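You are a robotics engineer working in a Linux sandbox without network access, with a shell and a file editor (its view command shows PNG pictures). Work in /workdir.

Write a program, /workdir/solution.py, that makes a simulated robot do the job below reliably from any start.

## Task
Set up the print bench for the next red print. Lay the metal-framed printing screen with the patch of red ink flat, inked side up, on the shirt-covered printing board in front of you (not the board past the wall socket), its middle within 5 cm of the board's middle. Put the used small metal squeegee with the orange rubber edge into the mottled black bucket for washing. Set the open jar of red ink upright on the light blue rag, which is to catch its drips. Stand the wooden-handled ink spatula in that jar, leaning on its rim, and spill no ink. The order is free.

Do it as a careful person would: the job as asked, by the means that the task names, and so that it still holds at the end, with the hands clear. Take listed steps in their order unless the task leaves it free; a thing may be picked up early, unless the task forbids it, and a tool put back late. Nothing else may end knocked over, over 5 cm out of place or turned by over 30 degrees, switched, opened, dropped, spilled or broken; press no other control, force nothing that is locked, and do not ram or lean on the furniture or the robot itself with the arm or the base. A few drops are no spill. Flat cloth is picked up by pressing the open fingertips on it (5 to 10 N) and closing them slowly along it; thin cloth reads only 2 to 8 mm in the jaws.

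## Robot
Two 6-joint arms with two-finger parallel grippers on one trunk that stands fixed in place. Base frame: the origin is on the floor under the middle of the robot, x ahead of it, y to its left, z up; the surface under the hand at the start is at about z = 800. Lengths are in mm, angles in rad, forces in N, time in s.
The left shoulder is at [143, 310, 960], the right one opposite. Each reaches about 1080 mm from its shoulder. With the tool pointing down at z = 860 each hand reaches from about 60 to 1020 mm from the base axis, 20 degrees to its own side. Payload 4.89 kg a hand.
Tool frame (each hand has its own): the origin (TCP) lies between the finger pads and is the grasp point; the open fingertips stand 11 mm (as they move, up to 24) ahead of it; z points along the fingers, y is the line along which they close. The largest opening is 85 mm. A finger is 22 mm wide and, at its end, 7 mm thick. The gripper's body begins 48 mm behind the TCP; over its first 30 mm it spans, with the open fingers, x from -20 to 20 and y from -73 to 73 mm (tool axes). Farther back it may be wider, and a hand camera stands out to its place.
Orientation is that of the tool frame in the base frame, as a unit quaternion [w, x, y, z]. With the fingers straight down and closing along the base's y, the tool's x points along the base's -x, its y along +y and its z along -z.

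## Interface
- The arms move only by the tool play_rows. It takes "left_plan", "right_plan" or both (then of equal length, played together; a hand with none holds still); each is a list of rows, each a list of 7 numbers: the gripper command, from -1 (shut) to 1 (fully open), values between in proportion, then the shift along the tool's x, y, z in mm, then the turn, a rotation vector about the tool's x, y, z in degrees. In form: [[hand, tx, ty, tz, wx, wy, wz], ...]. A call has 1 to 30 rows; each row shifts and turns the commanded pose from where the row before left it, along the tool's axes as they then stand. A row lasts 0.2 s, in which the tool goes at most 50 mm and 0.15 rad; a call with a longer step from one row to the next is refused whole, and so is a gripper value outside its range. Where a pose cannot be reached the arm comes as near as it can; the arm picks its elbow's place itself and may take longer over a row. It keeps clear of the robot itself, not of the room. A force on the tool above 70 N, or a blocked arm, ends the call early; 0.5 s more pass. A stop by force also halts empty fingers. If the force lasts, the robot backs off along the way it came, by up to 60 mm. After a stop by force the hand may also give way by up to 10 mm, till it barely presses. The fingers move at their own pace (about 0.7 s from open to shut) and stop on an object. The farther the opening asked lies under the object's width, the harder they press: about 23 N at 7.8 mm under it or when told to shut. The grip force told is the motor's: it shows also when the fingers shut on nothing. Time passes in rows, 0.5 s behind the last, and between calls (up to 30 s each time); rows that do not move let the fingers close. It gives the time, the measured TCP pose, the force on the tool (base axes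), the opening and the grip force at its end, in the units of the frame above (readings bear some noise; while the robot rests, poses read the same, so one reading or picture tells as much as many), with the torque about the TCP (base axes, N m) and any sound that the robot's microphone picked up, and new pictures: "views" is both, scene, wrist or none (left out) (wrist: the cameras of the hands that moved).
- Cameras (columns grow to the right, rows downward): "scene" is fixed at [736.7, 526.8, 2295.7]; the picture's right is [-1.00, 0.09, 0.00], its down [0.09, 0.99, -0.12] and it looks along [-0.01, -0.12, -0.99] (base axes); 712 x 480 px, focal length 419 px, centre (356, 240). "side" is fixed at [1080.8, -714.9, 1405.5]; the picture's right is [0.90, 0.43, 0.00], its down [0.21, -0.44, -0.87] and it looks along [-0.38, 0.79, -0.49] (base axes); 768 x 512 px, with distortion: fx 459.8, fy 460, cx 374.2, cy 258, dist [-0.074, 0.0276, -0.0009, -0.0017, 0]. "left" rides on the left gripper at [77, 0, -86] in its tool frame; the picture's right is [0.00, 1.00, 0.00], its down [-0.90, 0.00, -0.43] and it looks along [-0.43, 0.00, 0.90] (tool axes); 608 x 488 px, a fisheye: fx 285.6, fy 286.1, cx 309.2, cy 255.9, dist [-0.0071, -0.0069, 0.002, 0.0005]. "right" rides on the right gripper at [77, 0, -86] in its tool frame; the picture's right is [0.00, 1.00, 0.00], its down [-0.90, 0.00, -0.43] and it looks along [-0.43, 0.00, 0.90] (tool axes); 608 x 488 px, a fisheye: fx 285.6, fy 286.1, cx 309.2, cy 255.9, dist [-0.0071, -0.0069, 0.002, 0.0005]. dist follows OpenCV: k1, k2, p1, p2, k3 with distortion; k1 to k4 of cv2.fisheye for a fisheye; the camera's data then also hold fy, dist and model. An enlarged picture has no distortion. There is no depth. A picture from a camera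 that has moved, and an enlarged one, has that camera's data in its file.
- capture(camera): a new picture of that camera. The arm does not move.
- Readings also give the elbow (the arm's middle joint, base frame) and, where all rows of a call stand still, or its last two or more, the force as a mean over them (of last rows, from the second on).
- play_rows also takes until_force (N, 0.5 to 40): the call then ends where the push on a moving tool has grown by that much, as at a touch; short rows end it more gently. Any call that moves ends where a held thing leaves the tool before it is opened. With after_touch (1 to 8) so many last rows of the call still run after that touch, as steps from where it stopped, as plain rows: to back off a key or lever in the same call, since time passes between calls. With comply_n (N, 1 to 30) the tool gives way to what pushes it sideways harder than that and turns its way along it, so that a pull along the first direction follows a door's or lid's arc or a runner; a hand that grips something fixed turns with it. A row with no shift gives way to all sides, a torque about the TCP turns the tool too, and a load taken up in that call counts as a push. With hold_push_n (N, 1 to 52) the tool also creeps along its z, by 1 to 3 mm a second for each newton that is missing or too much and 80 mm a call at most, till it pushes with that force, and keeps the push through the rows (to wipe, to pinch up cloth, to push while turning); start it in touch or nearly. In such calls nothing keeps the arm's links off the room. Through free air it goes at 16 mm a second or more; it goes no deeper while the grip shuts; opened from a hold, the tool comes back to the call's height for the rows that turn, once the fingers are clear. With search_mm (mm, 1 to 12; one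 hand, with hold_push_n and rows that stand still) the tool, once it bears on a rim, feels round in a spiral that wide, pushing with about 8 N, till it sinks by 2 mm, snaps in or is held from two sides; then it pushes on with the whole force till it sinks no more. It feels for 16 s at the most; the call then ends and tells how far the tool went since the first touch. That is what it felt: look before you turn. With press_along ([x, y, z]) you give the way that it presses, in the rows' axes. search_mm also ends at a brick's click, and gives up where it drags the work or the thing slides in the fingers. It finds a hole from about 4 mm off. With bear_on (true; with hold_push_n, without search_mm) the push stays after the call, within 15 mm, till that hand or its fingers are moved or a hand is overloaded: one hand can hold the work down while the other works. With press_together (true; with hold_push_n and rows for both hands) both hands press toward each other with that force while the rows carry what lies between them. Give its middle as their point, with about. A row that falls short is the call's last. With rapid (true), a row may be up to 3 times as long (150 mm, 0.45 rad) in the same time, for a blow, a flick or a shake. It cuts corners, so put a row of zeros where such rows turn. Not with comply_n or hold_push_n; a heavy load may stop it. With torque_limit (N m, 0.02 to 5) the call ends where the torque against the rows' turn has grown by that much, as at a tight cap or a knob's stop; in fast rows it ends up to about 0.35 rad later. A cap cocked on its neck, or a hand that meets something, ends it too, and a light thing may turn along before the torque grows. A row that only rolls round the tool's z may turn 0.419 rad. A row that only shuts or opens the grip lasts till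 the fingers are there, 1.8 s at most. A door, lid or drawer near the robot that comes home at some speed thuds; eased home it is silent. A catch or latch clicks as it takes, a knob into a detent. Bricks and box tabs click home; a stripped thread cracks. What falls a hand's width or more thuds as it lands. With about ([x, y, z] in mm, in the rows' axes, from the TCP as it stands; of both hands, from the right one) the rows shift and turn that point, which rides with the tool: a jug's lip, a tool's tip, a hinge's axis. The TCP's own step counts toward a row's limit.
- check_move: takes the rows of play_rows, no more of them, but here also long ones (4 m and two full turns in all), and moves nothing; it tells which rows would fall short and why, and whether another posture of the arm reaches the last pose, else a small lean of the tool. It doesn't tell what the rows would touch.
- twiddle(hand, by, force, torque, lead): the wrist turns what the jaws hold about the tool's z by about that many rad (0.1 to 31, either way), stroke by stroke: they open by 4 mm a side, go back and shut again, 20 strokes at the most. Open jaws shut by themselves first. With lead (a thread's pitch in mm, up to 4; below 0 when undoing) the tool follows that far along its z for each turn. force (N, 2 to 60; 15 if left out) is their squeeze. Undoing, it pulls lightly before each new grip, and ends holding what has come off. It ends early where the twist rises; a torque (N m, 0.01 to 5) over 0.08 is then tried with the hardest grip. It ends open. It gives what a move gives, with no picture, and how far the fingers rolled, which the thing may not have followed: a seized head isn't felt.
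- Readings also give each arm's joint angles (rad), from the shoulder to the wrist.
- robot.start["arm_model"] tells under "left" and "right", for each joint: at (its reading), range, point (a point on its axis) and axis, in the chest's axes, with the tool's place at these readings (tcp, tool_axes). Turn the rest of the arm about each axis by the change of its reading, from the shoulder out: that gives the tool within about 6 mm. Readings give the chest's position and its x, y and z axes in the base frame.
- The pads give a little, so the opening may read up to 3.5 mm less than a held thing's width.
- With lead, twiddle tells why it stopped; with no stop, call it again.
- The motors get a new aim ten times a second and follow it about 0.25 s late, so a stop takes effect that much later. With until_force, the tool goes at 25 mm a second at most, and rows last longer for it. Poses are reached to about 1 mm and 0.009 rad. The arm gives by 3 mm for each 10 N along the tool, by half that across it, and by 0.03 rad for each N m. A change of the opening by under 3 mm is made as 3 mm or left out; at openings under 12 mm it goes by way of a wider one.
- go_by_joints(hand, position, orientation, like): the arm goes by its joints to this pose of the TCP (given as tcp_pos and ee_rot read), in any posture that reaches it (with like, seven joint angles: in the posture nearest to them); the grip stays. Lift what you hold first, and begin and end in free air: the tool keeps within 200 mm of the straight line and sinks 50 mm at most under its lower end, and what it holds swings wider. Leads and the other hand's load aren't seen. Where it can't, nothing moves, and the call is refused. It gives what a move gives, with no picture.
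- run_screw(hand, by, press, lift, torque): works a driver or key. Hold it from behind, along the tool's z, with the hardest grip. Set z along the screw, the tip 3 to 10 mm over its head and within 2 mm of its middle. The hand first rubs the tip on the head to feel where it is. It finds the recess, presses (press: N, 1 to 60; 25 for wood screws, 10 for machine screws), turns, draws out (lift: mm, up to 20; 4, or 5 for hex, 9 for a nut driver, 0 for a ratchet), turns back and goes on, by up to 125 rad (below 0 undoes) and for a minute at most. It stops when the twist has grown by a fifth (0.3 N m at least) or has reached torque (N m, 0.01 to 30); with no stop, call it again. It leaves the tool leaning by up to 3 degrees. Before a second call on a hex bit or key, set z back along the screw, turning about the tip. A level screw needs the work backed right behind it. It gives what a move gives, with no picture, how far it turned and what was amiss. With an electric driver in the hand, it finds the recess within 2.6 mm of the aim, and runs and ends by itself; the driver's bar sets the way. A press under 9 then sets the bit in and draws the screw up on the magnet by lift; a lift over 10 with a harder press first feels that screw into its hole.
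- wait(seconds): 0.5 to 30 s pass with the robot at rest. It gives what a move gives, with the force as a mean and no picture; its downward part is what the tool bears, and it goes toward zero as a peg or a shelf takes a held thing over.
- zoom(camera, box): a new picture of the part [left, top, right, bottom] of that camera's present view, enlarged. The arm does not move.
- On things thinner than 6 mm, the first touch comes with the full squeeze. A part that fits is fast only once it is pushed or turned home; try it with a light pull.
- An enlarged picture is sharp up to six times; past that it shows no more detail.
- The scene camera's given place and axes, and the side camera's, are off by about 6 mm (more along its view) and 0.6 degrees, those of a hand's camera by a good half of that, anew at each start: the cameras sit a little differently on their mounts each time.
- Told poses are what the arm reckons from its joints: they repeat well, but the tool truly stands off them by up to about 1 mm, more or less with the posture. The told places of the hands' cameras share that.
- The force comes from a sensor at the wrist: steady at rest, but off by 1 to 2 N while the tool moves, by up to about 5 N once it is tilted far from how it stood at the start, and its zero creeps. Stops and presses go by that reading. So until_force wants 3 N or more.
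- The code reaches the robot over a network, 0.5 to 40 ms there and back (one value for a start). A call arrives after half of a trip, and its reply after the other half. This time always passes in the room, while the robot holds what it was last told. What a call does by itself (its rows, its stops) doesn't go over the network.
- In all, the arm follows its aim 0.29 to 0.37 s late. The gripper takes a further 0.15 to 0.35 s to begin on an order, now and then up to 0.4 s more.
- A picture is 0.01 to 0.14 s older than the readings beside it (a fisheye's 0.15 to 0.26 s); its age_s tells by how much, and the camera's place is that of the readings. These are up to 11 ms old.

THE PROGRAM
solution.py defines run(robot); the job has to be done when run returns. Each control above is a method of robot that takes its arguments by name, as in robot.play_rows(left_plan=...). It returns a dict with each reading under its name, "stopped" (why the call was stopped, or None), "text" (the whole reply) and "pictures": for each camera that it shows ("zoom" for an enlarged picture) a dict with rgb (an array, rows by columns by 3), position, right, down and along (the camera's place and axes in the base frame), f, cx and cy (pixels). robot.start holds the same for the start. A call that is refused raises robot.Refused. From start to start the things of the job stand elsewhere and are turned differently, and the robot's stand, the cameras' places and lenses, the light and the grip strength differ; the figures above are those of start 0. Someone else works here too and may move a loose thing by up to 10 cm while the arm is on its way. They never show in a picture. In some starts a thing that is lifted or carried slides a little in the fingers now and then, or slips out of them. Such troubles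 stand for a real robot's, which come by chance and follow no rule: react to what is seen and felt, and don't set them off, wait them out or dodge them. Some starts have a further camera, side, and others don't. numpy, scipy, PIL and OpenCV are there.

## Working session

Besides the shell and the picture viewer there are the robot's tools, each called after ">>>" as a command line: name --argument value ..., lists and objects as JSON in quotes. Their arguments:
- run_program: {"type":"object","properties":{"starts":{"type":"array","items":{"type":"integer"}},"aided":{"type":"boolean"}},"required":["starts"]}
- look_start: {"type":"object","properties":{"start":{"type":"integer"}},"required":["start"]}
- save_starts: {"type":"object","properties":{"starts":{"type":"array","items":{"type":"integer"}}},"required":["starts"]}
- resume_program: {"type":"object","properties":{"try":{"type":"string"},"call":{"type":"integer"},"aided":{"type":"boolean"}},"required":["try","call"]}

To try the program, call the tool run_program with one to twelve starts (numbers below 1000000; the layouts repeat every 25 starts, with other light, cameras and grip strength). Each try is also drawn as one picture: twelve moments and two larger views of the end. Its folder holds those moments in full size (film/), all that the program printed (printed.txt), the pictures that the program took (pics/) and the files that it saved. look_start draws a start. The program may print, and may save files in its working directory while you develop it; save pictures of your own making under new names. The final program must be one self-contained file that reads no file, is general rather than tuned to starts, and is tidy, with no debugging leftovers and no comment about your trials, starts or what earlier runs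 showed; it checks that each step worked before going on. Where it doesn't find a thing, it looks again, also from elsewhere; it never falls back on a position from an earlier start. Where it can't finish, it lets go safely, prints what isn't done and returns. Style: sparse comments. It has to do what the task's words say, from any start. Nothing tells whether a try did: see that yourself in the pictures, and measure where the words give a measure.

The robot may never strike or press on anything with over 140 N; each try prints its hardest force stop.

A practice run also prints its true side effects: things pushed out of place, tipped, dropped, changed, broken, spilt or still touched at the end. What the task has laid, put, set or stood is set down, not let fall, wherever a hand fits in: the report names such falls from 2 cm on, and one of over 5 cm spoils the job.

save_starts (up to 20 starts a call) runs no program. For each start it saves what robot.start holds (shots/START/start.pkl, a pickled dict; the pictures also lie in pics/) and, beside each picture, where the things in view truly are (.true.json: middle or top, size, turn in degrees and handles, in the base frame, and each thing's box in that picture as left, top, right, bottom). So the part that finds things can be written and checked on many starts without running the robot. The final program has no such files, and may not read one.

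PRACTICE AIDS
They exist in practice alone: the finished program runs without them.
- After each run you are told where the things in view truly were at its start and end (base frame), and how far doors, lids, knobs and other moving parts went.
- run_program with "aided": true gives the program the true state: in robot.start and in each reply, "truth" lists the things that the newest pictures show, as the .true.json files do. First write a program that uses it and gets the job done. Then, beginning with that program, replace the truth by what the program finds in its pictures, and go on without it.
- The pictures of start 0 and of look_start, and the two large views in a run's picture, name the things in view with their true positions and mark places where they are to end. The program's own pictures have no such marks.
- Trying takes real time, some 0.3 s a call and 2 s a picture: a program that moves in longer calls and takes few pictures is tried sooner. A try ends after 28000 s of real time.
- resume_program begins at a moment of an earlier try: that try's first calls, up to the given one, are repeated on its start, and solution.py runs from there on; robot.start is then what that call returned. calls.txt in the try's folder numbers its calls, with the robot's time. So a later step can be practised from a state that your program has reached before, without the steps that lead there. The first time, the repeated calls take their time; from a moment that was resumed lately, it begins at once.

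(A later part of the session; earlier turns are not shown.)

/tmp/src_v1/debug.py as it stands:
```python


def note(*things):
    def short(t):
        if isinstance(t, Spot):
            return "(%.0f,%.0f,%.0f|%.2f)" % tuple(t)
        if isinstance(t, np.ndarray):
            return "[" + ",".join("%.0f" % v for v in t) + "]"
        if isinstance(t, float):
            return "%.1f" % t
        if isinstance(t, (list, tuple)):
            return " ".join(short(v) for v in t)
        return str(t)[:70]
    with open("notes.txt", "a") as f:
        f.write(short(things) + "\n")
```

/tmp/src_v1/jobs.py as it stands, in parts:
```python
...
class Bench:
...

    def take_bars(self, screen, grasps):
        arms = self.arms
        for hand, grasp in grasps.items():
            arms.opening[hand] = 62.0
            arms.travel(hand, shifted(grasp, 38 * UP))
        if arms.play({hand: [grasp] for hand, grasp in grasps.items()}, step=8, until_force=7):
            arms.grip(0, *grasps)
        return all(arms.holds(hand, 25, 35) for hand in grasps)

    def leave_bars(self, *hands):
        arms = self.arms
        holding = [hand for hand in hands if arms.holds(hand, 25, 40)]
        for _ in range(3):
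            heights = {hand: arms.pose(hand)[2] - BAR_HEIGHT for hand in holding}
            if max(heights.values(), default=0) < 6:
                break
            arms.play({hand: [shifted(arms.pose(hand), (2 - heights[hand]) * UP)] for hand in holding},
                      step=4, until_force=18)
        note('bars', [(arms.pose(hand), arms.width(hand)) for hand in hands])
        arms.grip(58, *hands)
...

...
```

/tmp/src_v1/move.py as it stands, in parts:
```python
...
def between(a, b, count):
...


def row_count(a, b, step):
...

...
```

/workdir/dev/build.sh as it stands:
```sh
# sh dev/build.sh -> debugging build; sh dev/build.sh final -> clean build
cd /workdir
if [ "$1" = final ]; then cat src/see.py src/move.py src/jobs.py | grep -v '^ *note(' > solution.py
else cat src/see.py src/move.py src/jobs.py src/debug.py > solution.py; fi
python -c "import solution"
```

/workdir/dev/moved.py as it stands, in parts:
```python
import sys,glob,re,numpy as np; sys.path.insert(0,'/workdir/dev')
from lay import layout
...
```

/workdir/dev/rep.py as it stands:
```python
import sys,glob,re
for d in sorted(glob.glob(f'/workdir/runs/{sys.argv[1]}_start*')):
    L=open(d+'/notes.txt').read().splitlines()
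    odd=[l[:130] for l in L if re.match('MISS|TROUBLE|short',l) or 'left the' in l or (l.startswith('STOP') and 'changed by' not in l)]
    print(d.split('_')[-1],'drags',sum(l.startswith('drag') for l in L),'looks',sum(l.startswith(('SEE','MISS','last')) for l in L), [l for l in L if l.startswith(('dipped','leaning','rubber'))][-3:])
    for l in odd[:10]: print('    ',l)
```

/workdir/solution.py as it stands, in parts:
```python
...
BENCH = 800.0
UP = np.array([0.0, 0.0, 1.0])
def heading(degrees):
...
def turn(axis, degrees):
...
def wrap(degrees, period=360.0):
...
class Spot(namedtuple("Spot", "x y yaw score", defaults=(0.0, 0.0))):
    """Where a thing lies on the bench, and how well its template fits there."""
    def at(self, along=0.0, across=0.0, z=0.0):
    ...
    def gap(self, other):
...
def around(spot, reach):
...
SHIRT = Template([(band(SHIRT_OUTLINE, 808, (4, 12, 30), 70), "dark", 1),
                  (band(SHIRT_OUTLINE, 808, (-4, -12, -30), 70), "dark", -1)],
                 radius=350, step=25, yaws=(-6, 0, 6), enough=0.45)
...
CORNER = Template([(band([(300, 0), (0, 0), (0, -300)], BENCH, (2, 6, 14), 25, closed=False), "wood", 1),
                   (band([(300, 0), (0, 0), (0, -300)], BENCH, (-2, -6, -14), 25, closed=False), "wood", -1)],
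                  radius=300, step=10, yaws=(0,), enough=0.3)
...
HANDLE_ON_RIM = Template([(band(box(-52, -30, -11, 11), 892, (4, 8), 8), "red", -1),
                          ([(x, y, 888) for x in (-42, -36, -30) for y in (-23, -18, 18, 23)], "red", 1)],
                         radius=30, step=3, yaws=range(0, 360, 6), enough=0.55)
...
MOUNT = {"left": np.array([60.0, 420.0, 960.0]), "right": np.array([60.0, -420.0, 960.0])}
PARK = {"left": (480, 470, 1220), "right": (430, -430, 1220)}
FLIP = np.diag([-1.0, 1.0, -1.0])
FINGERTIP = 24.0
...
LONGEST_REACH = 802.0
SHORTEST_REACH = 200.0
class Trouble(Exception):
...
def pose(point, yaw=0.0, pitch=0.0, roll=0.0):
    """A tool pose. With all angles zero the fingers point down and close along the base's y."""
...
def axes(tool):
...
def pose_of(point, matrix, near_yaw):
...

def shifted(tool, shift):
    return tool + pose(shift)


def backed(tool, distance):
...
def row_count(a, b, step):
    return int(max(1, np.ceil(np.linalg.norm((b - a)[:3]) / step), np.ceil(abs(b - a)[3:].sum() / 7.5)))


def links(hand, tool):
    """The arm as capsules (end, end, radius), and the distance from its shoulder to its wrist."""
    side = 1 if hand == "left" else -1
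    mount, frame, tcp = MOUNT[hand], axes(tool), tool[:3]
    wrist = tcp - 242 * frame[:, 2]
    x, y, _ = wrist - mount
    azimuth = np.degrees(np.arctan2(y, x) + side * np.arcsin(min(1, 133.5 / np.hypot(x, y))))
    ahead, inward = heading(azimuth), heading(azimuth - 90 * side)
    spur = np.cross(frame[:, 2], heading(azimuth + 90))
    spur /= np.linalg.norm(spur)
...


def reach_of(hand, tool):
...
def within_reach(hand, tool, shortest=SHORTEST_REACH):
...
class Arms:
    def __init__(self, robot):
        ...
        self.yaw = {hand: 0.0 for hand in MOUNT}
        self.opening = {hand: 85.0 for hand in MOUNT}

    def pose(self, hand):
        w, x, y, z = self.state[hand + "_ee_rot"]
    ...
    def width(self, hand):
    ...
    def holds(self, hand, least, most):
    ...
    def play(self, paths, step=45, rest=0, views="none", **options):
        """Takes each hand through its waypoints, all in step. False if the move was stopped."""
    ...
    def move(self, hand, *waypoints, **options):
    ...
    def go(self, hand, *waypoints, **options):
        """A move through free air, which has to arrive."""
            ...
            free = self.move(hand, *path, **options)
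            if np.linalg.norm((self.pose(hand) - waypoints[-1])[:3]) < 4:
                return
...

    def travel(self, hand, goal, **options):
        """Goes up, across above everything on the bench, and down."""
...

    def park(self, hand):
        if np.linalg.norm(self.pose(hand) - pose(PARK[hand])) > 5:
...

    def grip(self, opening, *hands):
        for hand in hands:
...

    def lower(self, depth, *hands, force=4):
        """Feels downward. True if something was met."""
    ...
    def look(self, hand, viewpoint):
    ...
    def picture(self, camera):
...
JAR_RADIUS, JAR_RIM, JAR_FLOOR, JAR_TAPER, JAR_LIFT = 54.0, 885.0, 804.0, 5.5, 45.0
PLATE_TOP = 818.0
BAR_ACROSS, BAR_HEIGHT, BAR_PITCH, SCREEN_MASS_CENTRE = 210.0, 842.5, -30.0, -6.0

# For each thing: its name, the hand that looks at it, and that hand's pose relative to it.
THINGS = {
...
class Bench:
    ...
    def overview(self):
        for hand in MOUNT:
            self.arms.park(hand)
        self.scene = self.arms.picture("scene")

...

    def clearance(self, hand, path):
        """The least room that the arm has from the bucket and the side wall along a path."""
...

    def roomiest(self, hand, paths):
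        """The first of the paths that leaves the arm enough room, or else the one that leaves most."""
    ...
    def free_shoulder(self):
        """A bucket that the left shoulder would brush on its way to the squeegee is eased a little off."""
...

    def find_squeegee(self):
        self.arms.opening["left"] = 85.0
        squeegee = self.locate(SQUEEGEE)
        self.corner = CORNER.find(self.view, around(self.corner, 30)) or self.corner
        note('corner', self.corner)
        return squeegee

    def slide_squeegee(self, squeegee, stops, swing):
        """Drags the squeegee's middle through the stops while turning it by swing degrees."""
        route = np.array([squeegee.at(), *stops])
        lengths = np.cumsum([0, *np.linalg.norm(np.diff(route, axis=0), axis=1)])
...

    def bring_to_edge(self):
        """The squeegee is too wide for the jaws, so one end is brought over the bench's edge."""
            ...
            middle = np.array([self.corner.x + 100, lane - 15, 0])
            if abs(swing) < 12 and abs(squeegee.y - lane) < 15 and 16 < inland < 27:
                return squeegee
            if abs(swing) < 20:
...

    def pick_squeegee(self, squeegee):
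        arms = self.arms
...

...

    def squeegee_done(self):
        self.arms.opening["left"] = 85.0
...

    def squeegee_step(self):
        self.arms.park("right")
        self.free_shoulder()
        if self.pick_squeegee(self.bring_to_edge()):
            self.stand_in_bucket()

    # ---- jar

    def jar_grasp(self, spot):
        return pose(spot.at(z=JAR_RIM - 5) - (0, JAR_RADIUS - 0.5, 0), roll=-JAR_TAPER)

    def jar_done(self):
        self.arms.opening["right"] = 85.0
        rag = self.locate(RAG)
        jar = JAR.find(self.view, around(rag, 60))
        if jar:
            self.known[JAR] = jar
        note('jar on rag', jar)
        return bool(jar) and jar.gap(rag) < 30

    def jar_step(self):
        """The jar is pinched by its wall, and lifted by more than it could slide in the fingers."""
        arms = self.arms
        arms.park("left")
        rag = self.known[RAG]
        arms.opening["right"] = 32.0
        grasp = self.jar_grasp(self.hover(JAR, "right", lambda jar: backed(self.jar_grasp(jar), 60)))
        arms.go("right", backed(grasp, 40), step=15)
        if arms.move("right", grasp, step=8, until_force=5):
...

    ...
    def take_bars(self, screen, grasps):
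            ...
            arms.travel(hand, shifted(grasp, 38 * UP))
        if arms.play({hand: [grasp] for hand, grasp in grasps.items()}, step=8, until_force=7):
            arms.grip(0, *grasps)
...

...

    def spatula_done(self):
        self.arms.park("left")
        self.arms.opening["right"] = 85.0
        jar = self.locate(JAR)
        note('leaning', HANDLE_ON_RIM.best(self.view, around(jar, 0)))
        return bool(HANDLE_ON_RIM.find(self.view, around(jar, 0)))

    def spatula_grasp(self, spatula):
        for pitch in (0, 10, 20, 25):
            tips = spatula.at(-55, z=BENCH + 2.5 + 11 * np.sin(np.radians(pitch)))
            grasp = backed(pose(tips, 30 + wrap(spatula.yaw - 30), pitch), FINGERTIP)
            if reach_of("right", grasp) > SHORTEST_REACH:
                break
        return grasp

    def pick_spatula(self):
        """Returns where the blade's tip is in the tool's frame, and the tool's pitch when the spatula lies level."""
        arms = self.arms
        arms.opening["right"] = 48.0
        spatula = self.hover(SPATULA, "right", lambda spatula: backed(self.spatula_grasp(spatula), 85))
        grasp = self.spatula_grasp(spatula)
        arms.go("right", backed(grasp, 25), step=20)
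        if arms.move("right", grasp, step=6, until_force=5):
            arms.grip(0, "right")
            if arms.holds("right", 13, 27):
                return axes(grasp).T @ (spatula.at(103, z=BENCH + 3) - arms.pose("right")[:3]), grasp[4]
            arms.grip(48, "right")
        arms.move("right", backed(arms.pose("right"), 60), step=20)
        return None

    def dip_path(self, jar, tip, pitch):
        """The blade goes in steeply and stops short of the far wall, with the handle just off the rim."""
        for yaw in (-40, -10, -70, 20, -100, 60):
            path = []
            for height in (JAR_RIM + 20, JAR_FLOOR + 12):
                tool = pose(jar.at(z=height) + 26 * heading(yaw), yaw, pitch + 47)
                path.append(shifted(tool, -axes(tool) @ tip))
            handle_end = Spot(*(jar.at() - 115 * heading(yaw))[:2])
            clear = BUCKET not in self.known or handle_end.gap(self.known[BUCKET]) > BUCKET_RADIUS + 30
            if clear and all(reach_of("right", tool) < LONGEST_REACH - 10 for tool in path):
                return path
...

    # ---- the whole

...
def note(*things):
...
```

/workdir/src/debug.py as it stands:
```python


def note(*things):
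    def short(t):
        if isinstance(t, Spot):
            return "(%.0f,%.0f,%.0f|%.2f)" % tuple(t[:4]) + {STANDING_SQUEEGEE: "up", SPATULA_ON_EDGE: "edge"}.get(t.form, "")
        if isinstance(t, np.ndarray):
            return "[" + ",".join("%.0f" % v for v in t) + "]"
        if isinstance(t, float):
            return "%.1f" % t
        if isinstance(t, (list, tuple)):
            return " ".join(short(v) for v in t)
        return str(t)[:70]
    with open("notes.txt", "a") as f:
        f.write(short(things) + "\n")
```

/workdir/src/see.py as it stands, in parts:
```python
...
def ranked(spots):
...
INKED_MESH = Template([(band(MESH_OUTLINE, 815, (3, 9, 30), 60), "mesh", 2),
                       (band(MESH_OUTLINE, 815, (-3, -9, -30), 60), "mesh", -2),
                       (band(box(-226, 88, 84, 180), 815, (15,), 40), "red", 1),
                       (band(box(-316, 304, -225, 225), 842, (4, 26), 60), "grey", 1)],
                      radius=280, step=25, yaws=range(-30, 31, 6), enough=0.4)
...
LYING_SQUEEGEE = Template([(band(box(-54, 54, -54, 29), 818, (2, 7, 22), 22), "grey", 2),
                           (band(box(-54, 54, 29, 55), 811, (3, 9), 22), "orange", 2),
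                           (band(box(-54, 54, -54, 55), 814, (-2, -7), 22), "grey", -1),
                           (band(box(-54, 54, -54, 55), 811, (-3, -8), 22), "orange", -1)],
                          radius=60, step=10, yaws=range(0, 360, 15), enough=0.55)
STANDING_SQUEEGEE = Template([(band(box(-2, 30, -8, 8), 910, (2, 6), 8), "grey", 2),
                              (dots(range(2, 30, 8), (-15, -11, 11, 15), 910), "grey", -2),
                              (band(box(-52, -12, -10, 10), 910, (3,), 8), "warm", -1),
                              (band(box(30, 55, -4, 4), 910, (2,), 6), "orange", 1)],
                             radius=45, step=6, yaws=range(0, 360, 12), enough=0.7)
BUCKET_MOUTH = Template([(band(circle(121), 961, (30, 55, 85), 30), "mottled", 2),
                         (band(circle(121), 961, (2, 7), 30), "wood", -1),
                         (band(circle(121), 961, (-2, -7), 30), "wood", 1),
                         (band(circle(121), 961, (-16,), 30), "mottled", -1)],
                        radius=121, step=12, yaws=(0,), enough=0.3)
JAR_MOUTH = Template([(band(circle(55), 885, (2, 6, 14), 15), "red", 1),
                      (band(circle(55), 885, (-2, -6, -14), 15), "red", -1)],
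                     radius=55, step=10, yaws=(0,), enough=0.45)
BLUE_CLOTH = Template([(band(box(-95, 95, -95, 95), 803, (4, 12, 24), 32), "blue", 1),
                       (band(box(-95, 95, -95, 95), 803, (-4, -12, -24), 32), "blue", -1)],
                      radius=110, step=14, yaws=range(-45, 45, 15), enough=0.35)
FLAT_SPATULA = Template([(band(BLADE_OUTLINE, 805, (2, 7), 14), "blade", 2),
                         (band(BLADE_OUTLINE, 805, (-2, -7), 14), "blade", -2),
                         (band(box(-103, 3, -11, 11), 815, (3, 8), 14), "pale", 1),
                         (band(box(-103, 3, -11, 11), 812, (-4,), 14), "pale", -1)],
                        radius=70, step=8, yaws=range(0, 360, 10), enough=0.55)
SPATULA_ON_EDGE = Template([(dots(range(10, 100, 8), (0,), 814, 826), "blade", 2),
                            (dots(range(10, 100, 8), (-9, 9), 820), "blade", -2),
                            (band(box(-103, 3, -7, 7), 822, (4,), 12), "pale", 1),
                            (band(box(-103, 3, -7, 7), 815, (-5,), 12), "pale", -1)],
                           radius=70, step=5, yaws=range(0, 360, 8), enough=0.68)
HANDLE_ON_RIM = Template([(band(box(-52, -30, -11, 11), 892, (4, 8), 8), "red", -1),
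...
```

```bash
cd /workdir && python - <<'E'
import sys; sys.path.insert(0,'/workdir/dev'); from sub import *
sub('see','enough=0.68)','enough=0.71)')
sub('move','PARK = {"left": (480, 470, 1220), "right": (430, -430, 1220)}\n','')
sub('move','''        self.opening = {hand: 85.0 for hand in MOUNT}
''','''        self.opening = {hand: 85.0 for hand in MOUNT}
        self.parking = {"left": pose((480, 470, 1220)), "right": pose((430, -430, 1220))}
''')
cut('move','    def park(','    def grip(','''    def park(self, *hands):
        for hand in hands:
            if np.linalg.norm(self.pose(hand) - self.parking[hand]) > 5:
                self.opening[hand] = 85.0
                self.travel(hand, self.parking[hand])

''')
sub('move','np.ceil(abs(b - a)[3:].sum() / 7.5)','np.ceil(np.linalg.norm((b - a)[3:]) / 7.2)')
sub('move','''def links(hand, tool):''','''def azimuth_of(hand, point):
    """Where the arm's plane points when its wrist is above a point."""
    x, y, _ = point - MOUNT[hand]
    return np.degrees(np.arctan2(y, x) + SIDE[hand] * np.arcsin(min(1, 133.5 / np.hypot(x, y))))


def links(hand, tool):''')
sub('move','''    side = 1 if hand == "left" else -1
''','')
sub('move','''    x, y, _ = wrist - mount
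    azimuth = np.degrees(np.arctan2(y, x) + side * np.arcsin(min(1, 133.5 / np.hypot(x, y))))
    ahead, inward = heading(azimuth), heading(azimuth - 90 * side)''','''    azimuth = azimuth_of(hand, wrist)
    ahead, inward = heading(azimuth), heading(azimuth - 90 * SIDE[hand])''')
sub('move','FLIP =','SIDE = {"left": 1, "right": -1}\nFLIP =')
sub('move','''def shifted(''','''def swung(tool, pivot, rotation, to, near_yaw):
    """The tool after what it holds is turned about a pivot and that pivot is taken to a new place."""
    return pose_of(to + rotation @ (tool[:3] - pivot), rotation @ axes(tool), near_yaw)


def shifted(''')
sub('move','''            if np.linalg.norm((self.pose(hand) - waypoints[-1])[:3]) < 4:''','''            if np.linalg.norm((self.pose(hand) - waypoints[-1])[:3]) < 4.5:''')

cut('jobs','# For each thing','    def clearance(','''
class Thing:
    """A thing of the job: the hand that looks at it, that hand's pose relative to it, and the forms it shows."""

    def __init__(self, name, hand, viewpoint, *forms):
        self.name, self.hand, self.viewpoint, self.forms = name, hand, viewpoint, forms


BOARD = Thing("the printing board", "left", pose((-250, 40, 1120), pitch=-15), SHIRT)
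SCREEN = Thing("the screen", "left", pose((-150, -50, 1130), pitch=-10), INKED_MESH)
BUCKET = Thing("the bucket", "left", pose((70, 0, 1190)), BUCKET_MOUTH)
SQUEEGEE = Thing("the squeegee", "left", pose((0, -35, 1040), yaw=90), LYING_SQUEEGEE, STANDING_SQUEEGEE)
JAR = Thing("the jar", "right", pose((40, 0, 1050)), JAR_MOUTH)
RAG = Thing("the rag", "right", pose((40, 0, 1050)), BLUE_CLOTH)
SPATULA = Thing("the spatula", "right", pose((70, 0, 1030)), FLAT_SPATULA, SPATULA_ON_EDGE)


class Bench:
    def __init__(self, robot):
        self.arms = Arms(robot)
        self.known = {}
        self.bucket_eased = False
        self.scene = self.view = self.board = self.corner = None

    # ---- finding things

    def survey(self):
        self.overview()
        self.board = Spot(*self.locate(BOARD)[:2])
        self.corner = Spot(self.board.x - 625, self.board.y + 908)
        self.arms.parking["left"] = pose((450, self.board.y + 560, 1220))
        screen = self.best(SCREEN, self.scene, self.areas(SCREEN)[0])
        if screen.score >= 1:
            self.known[SCREEN] = screen

    def overview(self):
        self.arms.park(*MOUNT)
        self.scene = self.arms.picture("scene")

    def on_bare_bench(self, x, y):
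        bare = (x > self.corner.x + 5) & (y < self.corner.y - 25)
        if SCREEN in self.known:
            bare &= (abs(x - self.known[SCREEN].x) > 325) | (abs(y - self.known[SCREEN].y) > 235)
        return bare

    def best(self, thing, view, area):
        allowed = None if thing in (BOARD, SCREEN) else self.on_bare_bench
        return ranked([form.best(view, area, allowed) for form in thing.forms])[0]

    def areas(self, thing):
        """Where to look for a thing: first where it belongs, then on the whole bench within reach."""
        if thing is BOARD:
            return [(700, 1200, -450, 500)]
        x, y = self.board[:2]
        if thing is SCREEN:
            return [(x - 150, x + 100, y - 150, self.corner.y - 150)]
        low, high = (y + 50, self.corner.y) if thing.hand == "left" else (y - 550, y + 300)
        return [(self.corner.x, x - 320, low, high), (self.corner.x, x - 100, low - 200, high)]

    def viewpoint(self, hand, offset, spot):
        tool = shifted(offset, spot.at())
        if self.corner:
            tool[1] = min(tool[1], self.corner.y - 110)
        return within_reach(hand, tool, SHORTEST_REACH + 100)

    def guesses(self, thing):
        """Likely places: where it last was, then from the pictures at hand, then from new ones."""
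        if thing in self.known:
            yield self.known.pop(thing)
            self.overview()
        for area in self.areas(thing):
            spots = ranked([self.best(thing, view, area) for view in (self.scene, self.view) if view])
            yield from (spot for spot in spots if spot.score > 0.7)
            for y in np.linspace(area[2] + 150, area[3] - 200, 3):
                tool = self.viewpoint(thing.hand, pose((0, 0, 1150)), Spot((area[0] + area[1]) / 2, y))
                spot = self.best(thing, self.arms.look(thing.hand, tool), area)
                if spot.score > 0.8:
                    yield spot

    def see(self, thing, guess):
        """Looks from above a guessed place, and follows the thing till it is seen from close by."""
        for _ in range(3):
            self.view = self.arms.look(thing.hand, self.viewpoint(thing.hand, thing.viewpoint, guess))
            spot = self.best(thing, self.view, around(guess, 170))
            if spot.gap(guess) < 50 and spot.score >= 1:
                self.known[thing] = spot
                note('SEE', thing.name[4:], spot)
                return spot
            note('MISS', thing.name[4:], guess, spot)
            if spot.gap(guess) < 20 or spot.score < 0.7:
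                break
            guess = spot
        return None

    def locate(self, thing):
        for guess in self.guesses(thing):
            spot = self.see(thing, guess)
            if spot:
                return spot
        raise Trouble(thing.name + " was not found")

    def hover(self, thing, spot, above):
        """Waits at the pose above(spot), where a last look has to show the thing unmoved."""
        for _ in range(4):
            seen = self.best(thing, self.arms.look(thing.hand, above(spot)), around(spot, 130))
            note('last', seen)
            if seen.score > 0.7 and seen.gap(spot) < 13 and abs(wrap(seen.yaw - spot.yaw)) < 10:
                return spot
            if seen.score >= 1:
                self.known[thing] = seen
            spot = seen if seen.score >= 1 and seen.gap(spot) < 25 else self.locate(thing)
        raise Trouble(thing.name + " is not seen steadily")

''')
cut('jobs','    def find_squeegee','    def slide_squeegee','''    def find_squeegee(self):
        self.arms.opening["left"] = 85.0
        squeegee = self.locate(SQUEEGEE)
        corner = CORNER.best(self.view, around(self.corner, 30))
        if corner.score > 1.5:
            self.corner = corner
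        note('corner', corner)
        return squeegee

''')
sub('jobs','''            if abs(swing) < 12 and abs(squeegee.y - lane) < 15 and 16 < inland < 27:
''','''            if squeegee.form is STANDING_SQUEEGEE or abs(swing) < 12 and abs(squeegee.y - lane) < 15 and 16 < inland < 27:
''')
cut('jobs','    def pick_squeegee','    def squeegee_done','''    def pick_from_edge(self, squeegee):
        """Ends with the squeegee on end and low, but with the fingertips higher than it would stand."""
        arms = self.arms
        upper_tip = squeegee.at(across=4, z=PLATE_TOP) - 22 * heading(wrap(squeegee.yaw, 180))
        grasp = backed(pose(upper_tip, 90, roll=60), 22)
        grasp = shifted(grasp, 16 * axes(grasp)[:, 1])
        edge, lane = self.corner.x, grasp[1]
        outside = pose((edge + 10, lane, 930), 90, roll=30)
        arms.opening["left"] = 60.0
        arms.go("left", outside, backed(grasp, 45), step=30)
        if arms.move("left", grasp, step=9, until_force=7):
            arms.grip(0, "left")
            if arms.holds("left", 12, 45):
                if arms.move("left", shifted(grasp, 65 * UP), step=12):
                    arms.move("left", pose((edge + 70, lane, 932), 90, roll=37),
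                              pose((edge + 145, lane - 40, SQUEEGEE_CARRY), 90), step=36)
                return
        arms.grip(60, "left")
        arms.move("left", backed(arms.pose("left"), 45), outside, step=20)

    def pick_from_above(self, squeegee):
        arms = self.arms
        grasps = [[pose(squeegee.at(12, z=893), 90 + wrap(squeegee.yaw - 90, 180) + flip)] for flip in (0, -180)]
        grasp, = self.roomiest("left", grasps)
        arms.opening["left"] = 44.0
        arms.travel("left", backed(grasp, 50))
        if arms.move("left", grasp, step=8, until_force=3):
            arms.grip(0, "left")
        arms.move("left", shifted(grasp, (SQUEEGEE_CARRY - grasp[2]) * UP), step=20)

    def stand_in_bucket(self):
        arms = self.arms
        bucket, here = self.known[BUCKET], arms.pose("left")
        way = (bucket.at() - here[:3]) * (1, 1, 0)
        beside = shifted(here, way * max(0, 1 - 205 / np.linalg.norm(way)))
        path = [beside, shifted(beside, 122 * UP)]
        for _ in range(3):
            if not arms.move("left", *path, pose(bucket.at(z=1105), 90), step=36, rest=2):
                return
            seen = self.best(BUCKET, arms.picture("left"), around(bucket, 130))
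            note('bucket', seen, arms.width('left'))
            if seen.score < 0.7:
                raise Trouble("the bucket is no longer there")
            path, moved, bucket = [], seen.gap(bucket), seen
            self.known[BUCKET] = bucket
            if moved < 25:
                break
        if arms.holds("left", 12, 28) and arms.move("left", pose(bucket.at(z=945), 90), step=32):
            arms.lower(70, "left", force=3)
        arms.grip(arms.width("left") + 10, "left")
        arms.move("left", shifted(arms.pose("left"), 60 * UP), step=12)

''')
sub('jobs','PLATE_TOP = 818.0','PLATE_TOP, SQUEEGEE_CARRY = 818.0, 968.0')
cut('jobs','    def squeegee_step','    # ---- jar','''    def squeegee_step(self):
        arms = self.arms
        self.free_shoulder()
        squeegee = self.bring_to_edge()
        if squeegee.form is STANDING_SQUEEGEE:
            self.pick_from_above(squeegee)
        else:
            self.pick_from_edge(squeegee)
        if arms.holds("left", 12, 28):
            self.stand_in_bucket()
        x, y = arms.pose("left")[:2]
        self.known[SQUEEGEE] = Spot(max(x, self.corner.x + 40), y)

''')
sub('jobs','''        self.arms.opening["left"] = 85.0
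        bucket = self.locate(BUCKET)
        x, y''','''        self.arms.park("right")
        self.arms.opening["left"] = 85.0
        bucket = self.locate(BUCKET)
        x, y''')
cut('jobs','    def jar_done','    def jar_step','''    def jar_done(self):
        self.arms.park("left")
        self.arms.opening["right"] = 85.0
        rag = self.locate(RAG)
        jar = self.best(JAR, self.view, around(rag, 40))
        note('jar on rag', jar)
        if jar.score >= 1:
            self.known[JAR] = jar
        return jar.score >= 1 and jar.gap(rag) < 35

''')
sub('jobs','''        arms.park("left")
        rag = self.known[RAG]
        arms.opening["right"] = 32.0
        grasp = self.jar_grasp(self.hover(JAR, "right", lambda jar: backed(self.jar_grasp(jar), 60)))
''','''        rag, jar = self.known[RAG], self.locate(JAR)
        arms.opening["right"] = 32.0
        grasp = self.jar_grasp(self.hover(JAR, jar, lambda jar: backed(self.jar_grasp(jar), 60)))
''')
sub('jobs','''        if arms.play({hand: [grasp] for hand, grasp in grasps.items()}, step=8''','''        note('screen?', screen, self.best(SCREEN, arms.picture("left"), around(screen, 120)), self.best(SCREEN, arms.picture("scene"), around(screen, 120)))
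        if arms.play({hand: [grasp] for hand, grasp in grasps.items()}, step=8''')
cut('jobs','    def spatula_done','    # ---- the whole','''    def spatula_done(self):
        self.arms.park("left")
        self.arms.opening["right"] = 85.0
        jar = self.locate(JAR)
        handle = HANDLE_ON_RIM.best(self.view, around(jar, 0))
        note('leaning', handle)
        return handle.score >= 1

    def dip_path(self, spatula, grasp, yaw):
        """The blade goes in steeply and stops short of the far wall, with the handle just off the rim."""
        tip = spatula.at(103, z=BENCH + 3)
        rotation = turn(UP, yaw) @ turn((0, 1, 0), 50) @ turn(UP, -grasp[3])
        return [swung(grasp, tip, rotation, self.known[JAR].at(z=z) + 21 * heading(yaw), yaw)
                for z in (JAR_RIM + 35, JAR_FLOOR + 30)]

    def spatula_plan(self, spatula):
        """A grasp and a way into the jar, best from the near side, so that only the blade passes over the ink."""
        azimuth = azimuth_of("right", spatula.at(-55))
        yaw = azimuth + np.clip(wrap(spatula.yaw - azimuth), -165, 165)
        for dip_yaw in (90, 45, 0, -45, -90):
            for pitch in (0, 10, -10, 20, -17, -24):
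                tips = spatula.at(-55, z=BENCH + 2.5 + 11 * abs(np.sin(np.radians(pitch))))
                grasp = backed(pose(tips, yaw, pitch), FINGERTIP)
                path = self.dip_path(spatula, grasp, dip_yaw)
                if (all(SHORTEST_REACH < reach_of("right", tool) < LONGEST_REACH - 10 for tool in (grasp, *path))
                        and min(self.clearance("right", path), self.clearance("right", [grasp])) > 10):
                    return grasp, dip_yaw
        raise Trouble("the spatula cannot be taken to the jar from where it lies")

    def pick_spatula(self, grasp):
        arms = self.arms
        arms.go("right", backed(grasp, 25), step=20)
        if arms.move("right", grasp, step=6, until_force=5):
            arms.grip(0, "right")
            if arms.holds("right", 11, 27):
                return True
            arms.grip(48, "right")
        arms.move("right", backed(arms.pose("right"), 60), step=20)
        return False

    def dip_spatula(self, spatula, grasp, dip_yaw):
        arms, jar = self.arms, self.known[JAR]
        beside = within_reach("right", pose(jar.at(20, -135, 950), 0, grasp[4]))
        path = [shifted(grasp, 20 * UP), beside]
        if spatula.y > beside[1] - 30 or abs(grasp[3]) > 45:
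            path.insert(1, shifted(grasp, (beside[2] - grasp[2]) * UP))
        if not arms.move("right", *path, step=30, rest=2):
            return
        seen = self.best(JAR, arms.picture("right"), around(jar, 130))
        note('jar', seen, arms.width('right'), grasp, dip_yaw)
        if (seen.score < 0.7 or seen.gap(jar) > 20) and not self.see(JAR, jar):
            raise Trouble("the jar is no longer there")
        if arms.holds("right", 11, 27) and arms.move("right", *self.dip_path(spatula, grasp, dip_yaw), step=22):
            arms.lower(34, "right", force=3)
        note('dipped', arms.pose('right') - self.dip_path(spatula, grasp, dip_yaw)[1], arms.width('right'))
        arms.grip(42, "right")
        arms.move("right", backed(arms.pose("right"), 50), step=12)

    def spatula_step(self):
        spatula = self.locate(SPATULA)
        self.arms.opening["right"] = 48.0
        spatula = self.hover(SPATULA, spatula, lambda spatula: backed(self.spatula_plan(spatula)[0], 85))
        grasp, dip_yaw = self.spatula_plan(spatula)
        if self.pick_spatula(grasp):
            self.dip_spatula(spatula, grasp, dip_yaw)
            self.known[SPATULA] = Spot(*self.arms.pose("right")[:2])

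''')
sub('jobs','''    for hand in MOUNT:
        bench.arms.park(hand)
''','''    bench.arms.park(*MOUNT)
''')
E
sh dev/build.sh; grep -n "THINGS\|\.enough\|\.find(" solution.py; python -m pyflakes solution.py 2>&1 | head
```

```text
python3.13: No module named pyflakes
```

>>> run_program --starts '[58,60,63,64,65,66]'

```text
start 58: the program ran to its end; ended at 294 s after 146 calls; force stops 0; side effects: none; picture: runs/023_start58/film.png
truly, at the start (base frame, mm): inking screen middle [981.0, 780.0, 827.0], turned -90.0 degrees; left platen top [978.0, 140.0, 812.0], turned -90.0 degrees; small squeegee middle [481.0, 806.0, 810.0], turned -180.0 degrees; small bucket middle [482.0, 493.0, 880.0], turned 145.0 degrees; red ink jar middle [552.0, 25.0, 843.0], turned -158.0 degrees; wiping rag middle [500.0, 211.0, 802.0], its own corners [[395.0, 298.0, 800.0], [410.0, 107.0, 800.0], [601.0, 126.0, 800.0], [585.0, 315.0, 800.0]], 96% lying open; ink spatula middle [413.0, -100.0, 808.0], turned 0.0 degrees; red jar top [552.0, 25.0, 804.0], turned -158.0 degrees
truly, at the end (base frame, mm): inking screen middle [966.0, 134.0, 829.0], turned -90.0 degrees; left platen top [978.0, 140.0, 812.0], turned -90.0 degrees; small squeegee middle [484.0, 498.0, 859.0], turned -1.0 degrees; small bucket middle [482.0, 493.0, 880.0], turned 145.0 degrees; red ink jar middle [501.0, 212.0, 843.0], turned -161.0 degrees; wiping rag middle [500.0, 211.0, 801.0], its own corners [[394.0, 300.0, 800.0], [409.0, 106.0, 800.0], [602.0, 125.0, 800.0], [587.0, 318.0, 800.0]], 99% lying open; ink spatula middle [504.0, 182.0, 878.0], turned 94.0 degrees; red jar top [501.0, 212.0, 805.0], turned -161.0 degrees
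The bench is set up.

start 60: the program ran to its end; ended at 228 s after 106 calls; force stops 0; side effects: none; picture: runs/023_start60/film.png
truly, at the start (base frame, mm): inking screen middle [981.0, 730.0, 827.0], turned -90.0 degrees; left platen top [978.0, 90.0, 812.0], turned -90.0 degrees; small squeegee middle [526.0, 857.0, 810.0], turned 12.0 degrees; small bucket middle [483.0, 455.0, 880.0], turned -134.0 degrees; red ink jar middle [446.0, -248.0, 843.0], turned 94.0 degrees; wiping rag middle [500.0, 161.0, 802.0], its own corners [[395.0, 248.0, 800.0], [410.0, 57.0, 800.0], [601.0, 76.0, 800.0], [585.0, 265.0, 800.0]], 96% lying open; ink spatula middle [413.0, -150.0, 808.0], turned 0.0 degrees; red jar top [446.0, -248.0, 804.0], turned 94.0 degrees
truly, at the end (base frame, mm): inking screen middle [969.0, 88.0, 829.0], turned -90.0 degrees; left platen top [978.0, 90.0, 812.0], turned -90.0 degrees; small squeegee middle [484.0, 451.0, 859.0], turned -4.0 degrees; small bucket middle [483.0, 455.0, 880.0], turned -134.0 degrees; red ink jar middle [498.0, 160.0, 843.0], turned 101.0 degrees; wiping rag middle [500.0, 161.0, 801.0], its own corners [[394.0, 250.0, 800.0], [409.0, 56.0, 800.0], [602.0, 75.0, 800.0], [587.0, 268.0, 800.0]], 98% lying open; ink spatula middle [495.0, 129.0, 878.0], turned 86.0 degrees; red jar top [498.0, 160.0, 805.0], turned 101.0 degrees
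The bench is set up.

start 63: the program ran to its end; ended at 225 s after 106 calls; force stops 0; side effects: none; picture: runs/023_start63/film.png
truly, at the start (base frame, mm): inking screen middle [931.0, 780.0, 827.0], turned -90.0 degrees; left platen top [928.0, 140.0, 812.0], turned -90.0 degrees; small squeegee middle [367.0, 774.0, 810.0], turned 56.0 degrees; small bucket middle [475.0, 478.0, 880.0], turned -179.0 degrees; red ink jar middle [385.0, 19.0, 843.0], turned 104.0 degrees; wiping rag middle [450.0, 211.0, 802.0], its own corners [[345.0, 298.0, 800.0], [360.0, 107.0, 800.0], [551.0, 126.0, 800.0], [535.0, 315.0, 800.0]], 96% lying open; ink spatula middle [363.0, -100.0, 808.0], turned 0.0 degrees; red jar top [385.0, 19.0, 804.0], turned 104.0 degrees
truly, at the end (base frame, mm): inking screen middle [919.0, 141.0, 829.0], turned -90.0 degrees; left platen top [928.0, 140.0, 812.0], turned -90.0 degrees; small squeegee middle [477.0, 470.0, 859.0], turned -7.0 degrees; small bucket middle [475.0, 478.0, 880.0], turned -179.0 degrees; red ink jar middle [456.0, 210.0, 843.0], turned 97.0 degrees; wiping rag middle [450.0, 212.0, 801.0], its own corners [[344.0, 301.0, 800.0], [360.0, 106.0, 800.0], [552.0, 126.0, 800.0], [537.0, 318.0, 800.0]], 98% lying open; ink spatula middle [463.0, 178.0, 879.0], turned 97.0 degrees; red jar top [456.0, 210.0, 805.0], turned 97.0 degrees
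The bench is set up.

start 64: the program ran to its end; ended at 226 s after 114 calls; force stops 0; side effects: none; picture: runs/023_start64/film.png
truly, at the start (base frame, mm): inking screen middle [881.0, 530.0, 827.0], turned -90.0 degrees; left platen top [878.0, -110.0, 812.0], turned -90.0 degrees; small squeegee middle [439.0, 718.0, 810.0], turned 175.0 degrees; small bucket middle [367.0, 287.0, 880.0], turned -176.0 degrees; red ink jar middle [388.0, -223.0, 843.0], turned 83.0 degrees; wiping rag middle [400.0, -39.0, 802.0], its own corners [[295.0, 48.0, 800.0], [310.0, -143.0, 800.0], [501.0, -124.0, 800.0], [485.0, 65.0, 800.0]], 96% lying open; ink spatula middle [313.0, -350.0, 808.0], turned 0.0 degrees; red jar top [388.0, -223.0, 804.0], turned 83.0 degrees
truly, at the end (base frame, mm): inking screen middle [865.0, -110.0, 829.0], turned -90.0 degrees; left platen top [878.0, -110.0, 812.0], turned -90.0 degrees; small squeegee middle [385.0, 289.0, 859.0], turned -9.0 degrees; small bucket middle [384.0, 279.0, 880.0], turned -176.0 degrees; red ink jar middle [405.0, -37.0, 843.0], turned 77.0 degrees; wiping rag middle [400.0, -39.0, 801.0], its own corners [[294.0, 50.0, 800.0], [309.0, -144.0, 800.0], [502.0, -125.0, 800.0], [487.0, 68.0, 800.0]], 98% lying open; ink spatula middle [405.0, -68.0, 878.0], turned 89.0 degrees; red jar top [405.0, -37.0, 805.0], turned 77.0 degrees
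The bench is set up.

start 65: the program ran to its end; ended at 241 s after 122 calls; force stops 0; side effects: none; picture: runs/023_start65/film.png
truly, at the start (base frame, mm): inking screen middle [881.0, 630.0, 827.0], turned -90.0 degrees; left platen top [878.0, -10.0, 812.0], turned -90.0 degrees; small squeegee middle [434.0, 704.0, 810.0], turned -150.0 degrees; small bucket middle [347.0, 310.0, 880.0], turned -177.0 degrees; red ink jar middle [446.0, -130.0, 843.0], turned 57.0 degrees; wiping rag middle [400.0, 61.0, 802.0], its own corners [[295.0, 148.0, 800.0], [310.0, -43.0, 800.0], [501.0, -24.0, 800.0], [485.0, 165.0, 800.0]], 96% lying open; ink spatula middle [313.0, -250.0, 808.0], turned 0.0 degrees; red jar top [446.0, -130.0, 804.0], turned 57.0 degrees
truly, at the end (base frame, mm): inking screen middle [867.0, -7.0, 829.0], turned -90.0 degrees; left platen top [878.0, -10.0, 812.0], turned -90.0 degrees; small squeegee middle [377.0, 296.0, 859.0], turned -25.0 degrees; small bucket middle [381.0, 297.0, 880.0], turned -176.0 degrees; red ink jar middle [393.0, 59.0, 843.0], turned 64.0 degrees; wiping rag middle [400.0, 61.0, 801.0], its own corners [[294.0, 150.0, 800.0], [309.0, -44.0, 800.0], [502.0, -25.0, 800.0], [487.0, 168.0, 800.0]], 99% lying open; ink spatula middle [384.0, 27.0, 879.0], turned 82.0 degrees; red jar top [393.0, 59.0, 805.0], turned 64.0 degrees
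The bench is set up.

start 66: the program ran to its end; ended at 320 s after 159 calls; force stops 0; side effects: none; picture: runs/023_start66/film.png
truly, at the start (base frame, mm): inking screen middle [981.0, 680.0, 827.0], turned -90.0 degrees; left platen top [978.0, 40.0, 812.0], turned -90.0 degrees; small squeegee middle [477.0, 876.0, 810.0], turned -39.0 degrees; small bucket middle [472.0, 435.0, 880.0], turned 56.0 degrees; red ink jar middle [435.0, -86.0, 843.0], turned -114.0 degrees; wiping rag middle [500.0, 111.0, 802.0], its own corners [[395.0, 198.0, 800.0], [410.0, 7.0, 800.0], [601.0, 26.0, 800.0], [585.0, 215.0, 800.0]], 96% lying open; ink spatula middle [413.0, -200.0, 808.0], turned 0.0 degrees; red jar top [435.0, -86.0, 804.0], turned -114.0 degrees
truly, at the end (base frame, mm): inking screen middle [967.0, 40.0, 829.0], turned -90.0 degrees; left platen top [978.0, 40.0, 812.0], turned -90.0 degrees; small squeegee middle [475.0, 425.0, 859.0], turned 166.0 degrees; small bucket middle [472.0, 435.0, 880.0], turned 56.0 degrees; red ink jar middle [506.0, 105.0, 843.0], turned -119.0 degrees; wiping rag middle [500.0, 111.0, 801.0], its own corners [[394.0, 200.0, 800.0], [410.0, 5.0, 800.0], [602.0, 25.0, 800.0], [587.0, 217.0, 800.0]], 99% lying open; ink spatula middle [502.0, 73.0, 879.0], turned 87.0 degrees; red jar top [506.0, 105.0, 805.0], turned -119.0 degrees
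The bench is set up.
```

```bash
cd /workdir && sed -i "s/for l in odd\[:10\]/for l in odd[:int(sys.argv[2]) if len(sys.argv)>2 else 8]/; s/\[l for l in L if l.startswith(('dipped','leaning','rubber'))\]\[-3:\]/[l for l in L if l.startswith(('dipped','jar ('))][-2:]/; s/l\[:130\]/l.split('hand): the held')[0][:110]/" dev/rep.py && python dev/rep.py 023; grep -h 'screen?' runs/023_start*/notes.txt | head -14; grep -h "^bars" runs/023_start*/notes.txt | cut -c1-80 | head -20
```

```text
start58 drags 5 looks 25 ['jar (503,218,0|1.44) 22.0 [404,-163,829,-0,-24,0] 90', 'dipped [1,0,-31,0,-0,-0] 22.0']
     MISS spatula (426,-99,1|1.27) (471,-166,0|1.48)
start60 drags 2 looks 17 ['jar (494,156,0|1.55) 22.1 [352,-151,828,1,-10,0] 90', 'dipped [0,0,-30,0,0,0] 22.1']
start63 drags 2 looks 17 ['jar (463,209,0|2.05) 22.0 [308,-98,829,-1,-17,0] 90', 'dipped [-0,-0,-29,-1,0,0] 22.0']
start64 drags 2 looks 18 ['jar (407,-37,0|1.87) 22.1 [269,-346,829,-1,20,0] 90', 'dipped [0,0,-20,-0,-0,1] 22.1']
start65 drags 3 looks 19 ['jar (386,55,0|1.69) 22.0 [256,-250,828,-1,10,0] 90', 'dipped [1,1,-27,-0,-0,1] 22.0']
start66 drags 6 looks 26 ['jar (506,111,0|1.72) 22.1 [362,-200,826,-1,0,0] 90', 'dipped [-1,-0,-28,-1,-0,1] 22.1']
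     STOP left [496,824,968,90,-0,0] 0.0 (left 
     MISS squeegee (496,824,0|0.00) (585,783,-27|1.51)
     STOP left [477,832,960,90,-0,9] 0.0 left 
screen? (976,776,-1|2.02) (980,780,-1|0.86) (964,776,-1|1.77)
screen? (965,354,-0|1.91) (981,358,0|0.77) (953,359,-0|1.84)
screen? (975,733,0|1.86) (955,730,-0|0.70) (969,724,1|1.72)
screen? (966,315,0|1.84) (973,315,0|0.78) (960,306,1|1.72)
screen? (926,783,-0|1.86) (907,778,0|0.78) (925,773,0|1.86)
screen? (919,365,0|1.83) (919,361,1|0.73) (916,362,0|1.88)
screen? (879,532,-0|2.03) (883,532,-0|0.83) (881,530,0|1.67)
screen? (864,116,0|1.93) (868,117,-0|0.92) (863,120,-2|1.73)
screen? (877,634,0|2.05) (869,633,0|0.82) (885,652,0|1.75)
screen? (860,223,1|1.92) (865,224,1|0.89) (867,239,1|1.85)
screen? (978,682,-0|1.98) (984,684,0|0.82) (987,667,-0|1.86)
screen? (964,265,0|1.82) (984,259,3|0.78) (970,253,-1|1.84)
bars [942,148,849,-0,-31,0] 30.1
bars [1051,345,846,-0,-30,-0] 30.1 [861,-76,847,-0,-30,0] 30.1
bars [944,102,851,-0,-32,1] 30.1
bars [1033,298,845,0,-30,0] 30.1 [883,-122,845,0,-30,0] 30.1
bars [896,155,848,0,-32,0] 30.1
bars [980,351,845,0,-30,-0] 30.1 [840,-69,845,0,-30,0] 30.1
bars [842,-96,849,0,-31,1] 30.0
bars [859,100,848,0,-30,-0] 30.0 [856,-320,846,0,-30,1] 30.0
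bars [841,9,843,1,-32,0] 29.9
bars [857,204,845,0,-30,0] 29.9 [855,-217,845,0,-30,0] 29.9
bars [944,56,848,-0,-31,-0] 29.9
bars [997,252,845,0,-30,-0] 29.9 [919,-170,848,-0,-30,0] 29.9
```

```bash
cd /workdir && tail -12 runs/023_start58/notes.txt | cut -c1-110; python - <<'E'
import sys; sys.path.insert(0,'/workdir/dev'); from sub import *
cut('jobs','    def take_bars(','    def leave_bars(','''    def take_bars(self, screen, grasps):
        arms = self.arms
        before = self.best(SCREEN, arms.picture("scene"), around(screen, 50))
        for hand, grasp in grasps.items():
            arms.opening[hand] = 62.0
            arms.travel(hand, shifted(grasp, 38 * UP))
        after = self.best(SCREEN, arms.picture("scene"), around(screen, 125))
        note('screen?', screen, before, after)
        if after.score >= 1 and after.gap(before) > 15:
            return False
        if arms.play({hand: [grasp] for hand, grasp in grasps.items()}, step=8, until_force=7):
            arms.grip(0, *grasps)
        return all(arms.holds(hand, 25, 35) for hand in grasps)

''')
sub('jobs','arms.lower(34, "right"','arms.lower(40, "right"')
E
cat > dev/drops.py <<'E'


import random
_play, _run = Arms.play, run
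LEFT = {"left": 3, "right": 3}
def play(self, paths, step=45, rest=0, views="none", **options):
    hand = next(iter(paths))
    if len(paths) == 1 and paths[hand] and not options and LEFT[hand] and self.opening[hand] == 0 and self.holds(hand, 11, 25):
        poses = [self.pose(hand)]
        for goal in paths[hand]:
            poses += between(poses[-1], goal, row_count(poses[-1], goal, step))
        for k in range(2, len(poses)):
            if RNG.random() < 0.06:
                LEFT[hand] -= 1
                rows = self.rows(hand, poses[:k + 1])
                for row in rows[-2:]:
                    row[0] = 60 / 42.5 - 1
                self.state = self.robot.play_rows(**{hand + "_plan": rows[-30:]})
                self.yaw[hand] = poses[k][3]
                self.robot.wait(seconds=1.5)
                name = {"left": "small squeegee", "right": "ink spatula"}[hand]
                T = {t["name"]: t for t in self.robot.capture(camera="scene")["truth"]}
                T.update({t["name"]: t for t in self.robot.capture(camera=hand)["truth"]})
                t = T.get(name, {})
                note("DROP", name[-8:], poses[k], "->", np.array(t.get("centre", [0])), t.get("yaw"), "tilt", t.get("tilt"), np.array(t.get("foot_top_z", [0])))
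                _play(self, {hand: []}, rest=5)
                return False
    return _play(self, paths, step, rest, views, **options)
Arms.play = play
def run(robot):
    global RNG
    RNG = random.Random(int(robot.start["pictures"]["scene"]["rgb"].sum()))
    _run(robot)
E
cat src/see.py src/move.py src/jobs.py src/debug.py dev/drops.py > solution.py
```

```text
last (426,-99,1|1.27)
last (425,-99,1|1.23)
SEE jar (499,215,0|1.89)
leaning (500,221,-103|0.53)
MISS spatula (426,-99,1|1.27) (471,-166,0|1.48)
SEE spatula (469,-163,-0|1.52)
last (481,-164,1|1.23)
jar (503,218,0|1.44) 22.0 [404,-163,829,-0,-24,0] 90
STOP right [500,148,948,90,26,-0] 22.0 (right hand): the force on the tool changed by as much as was asked; t
dipped [1,0,-31,0,-0,-0] 22.0
SEE jar (499,215,0|1.77)
leaning (496,212,96|1.82)
```

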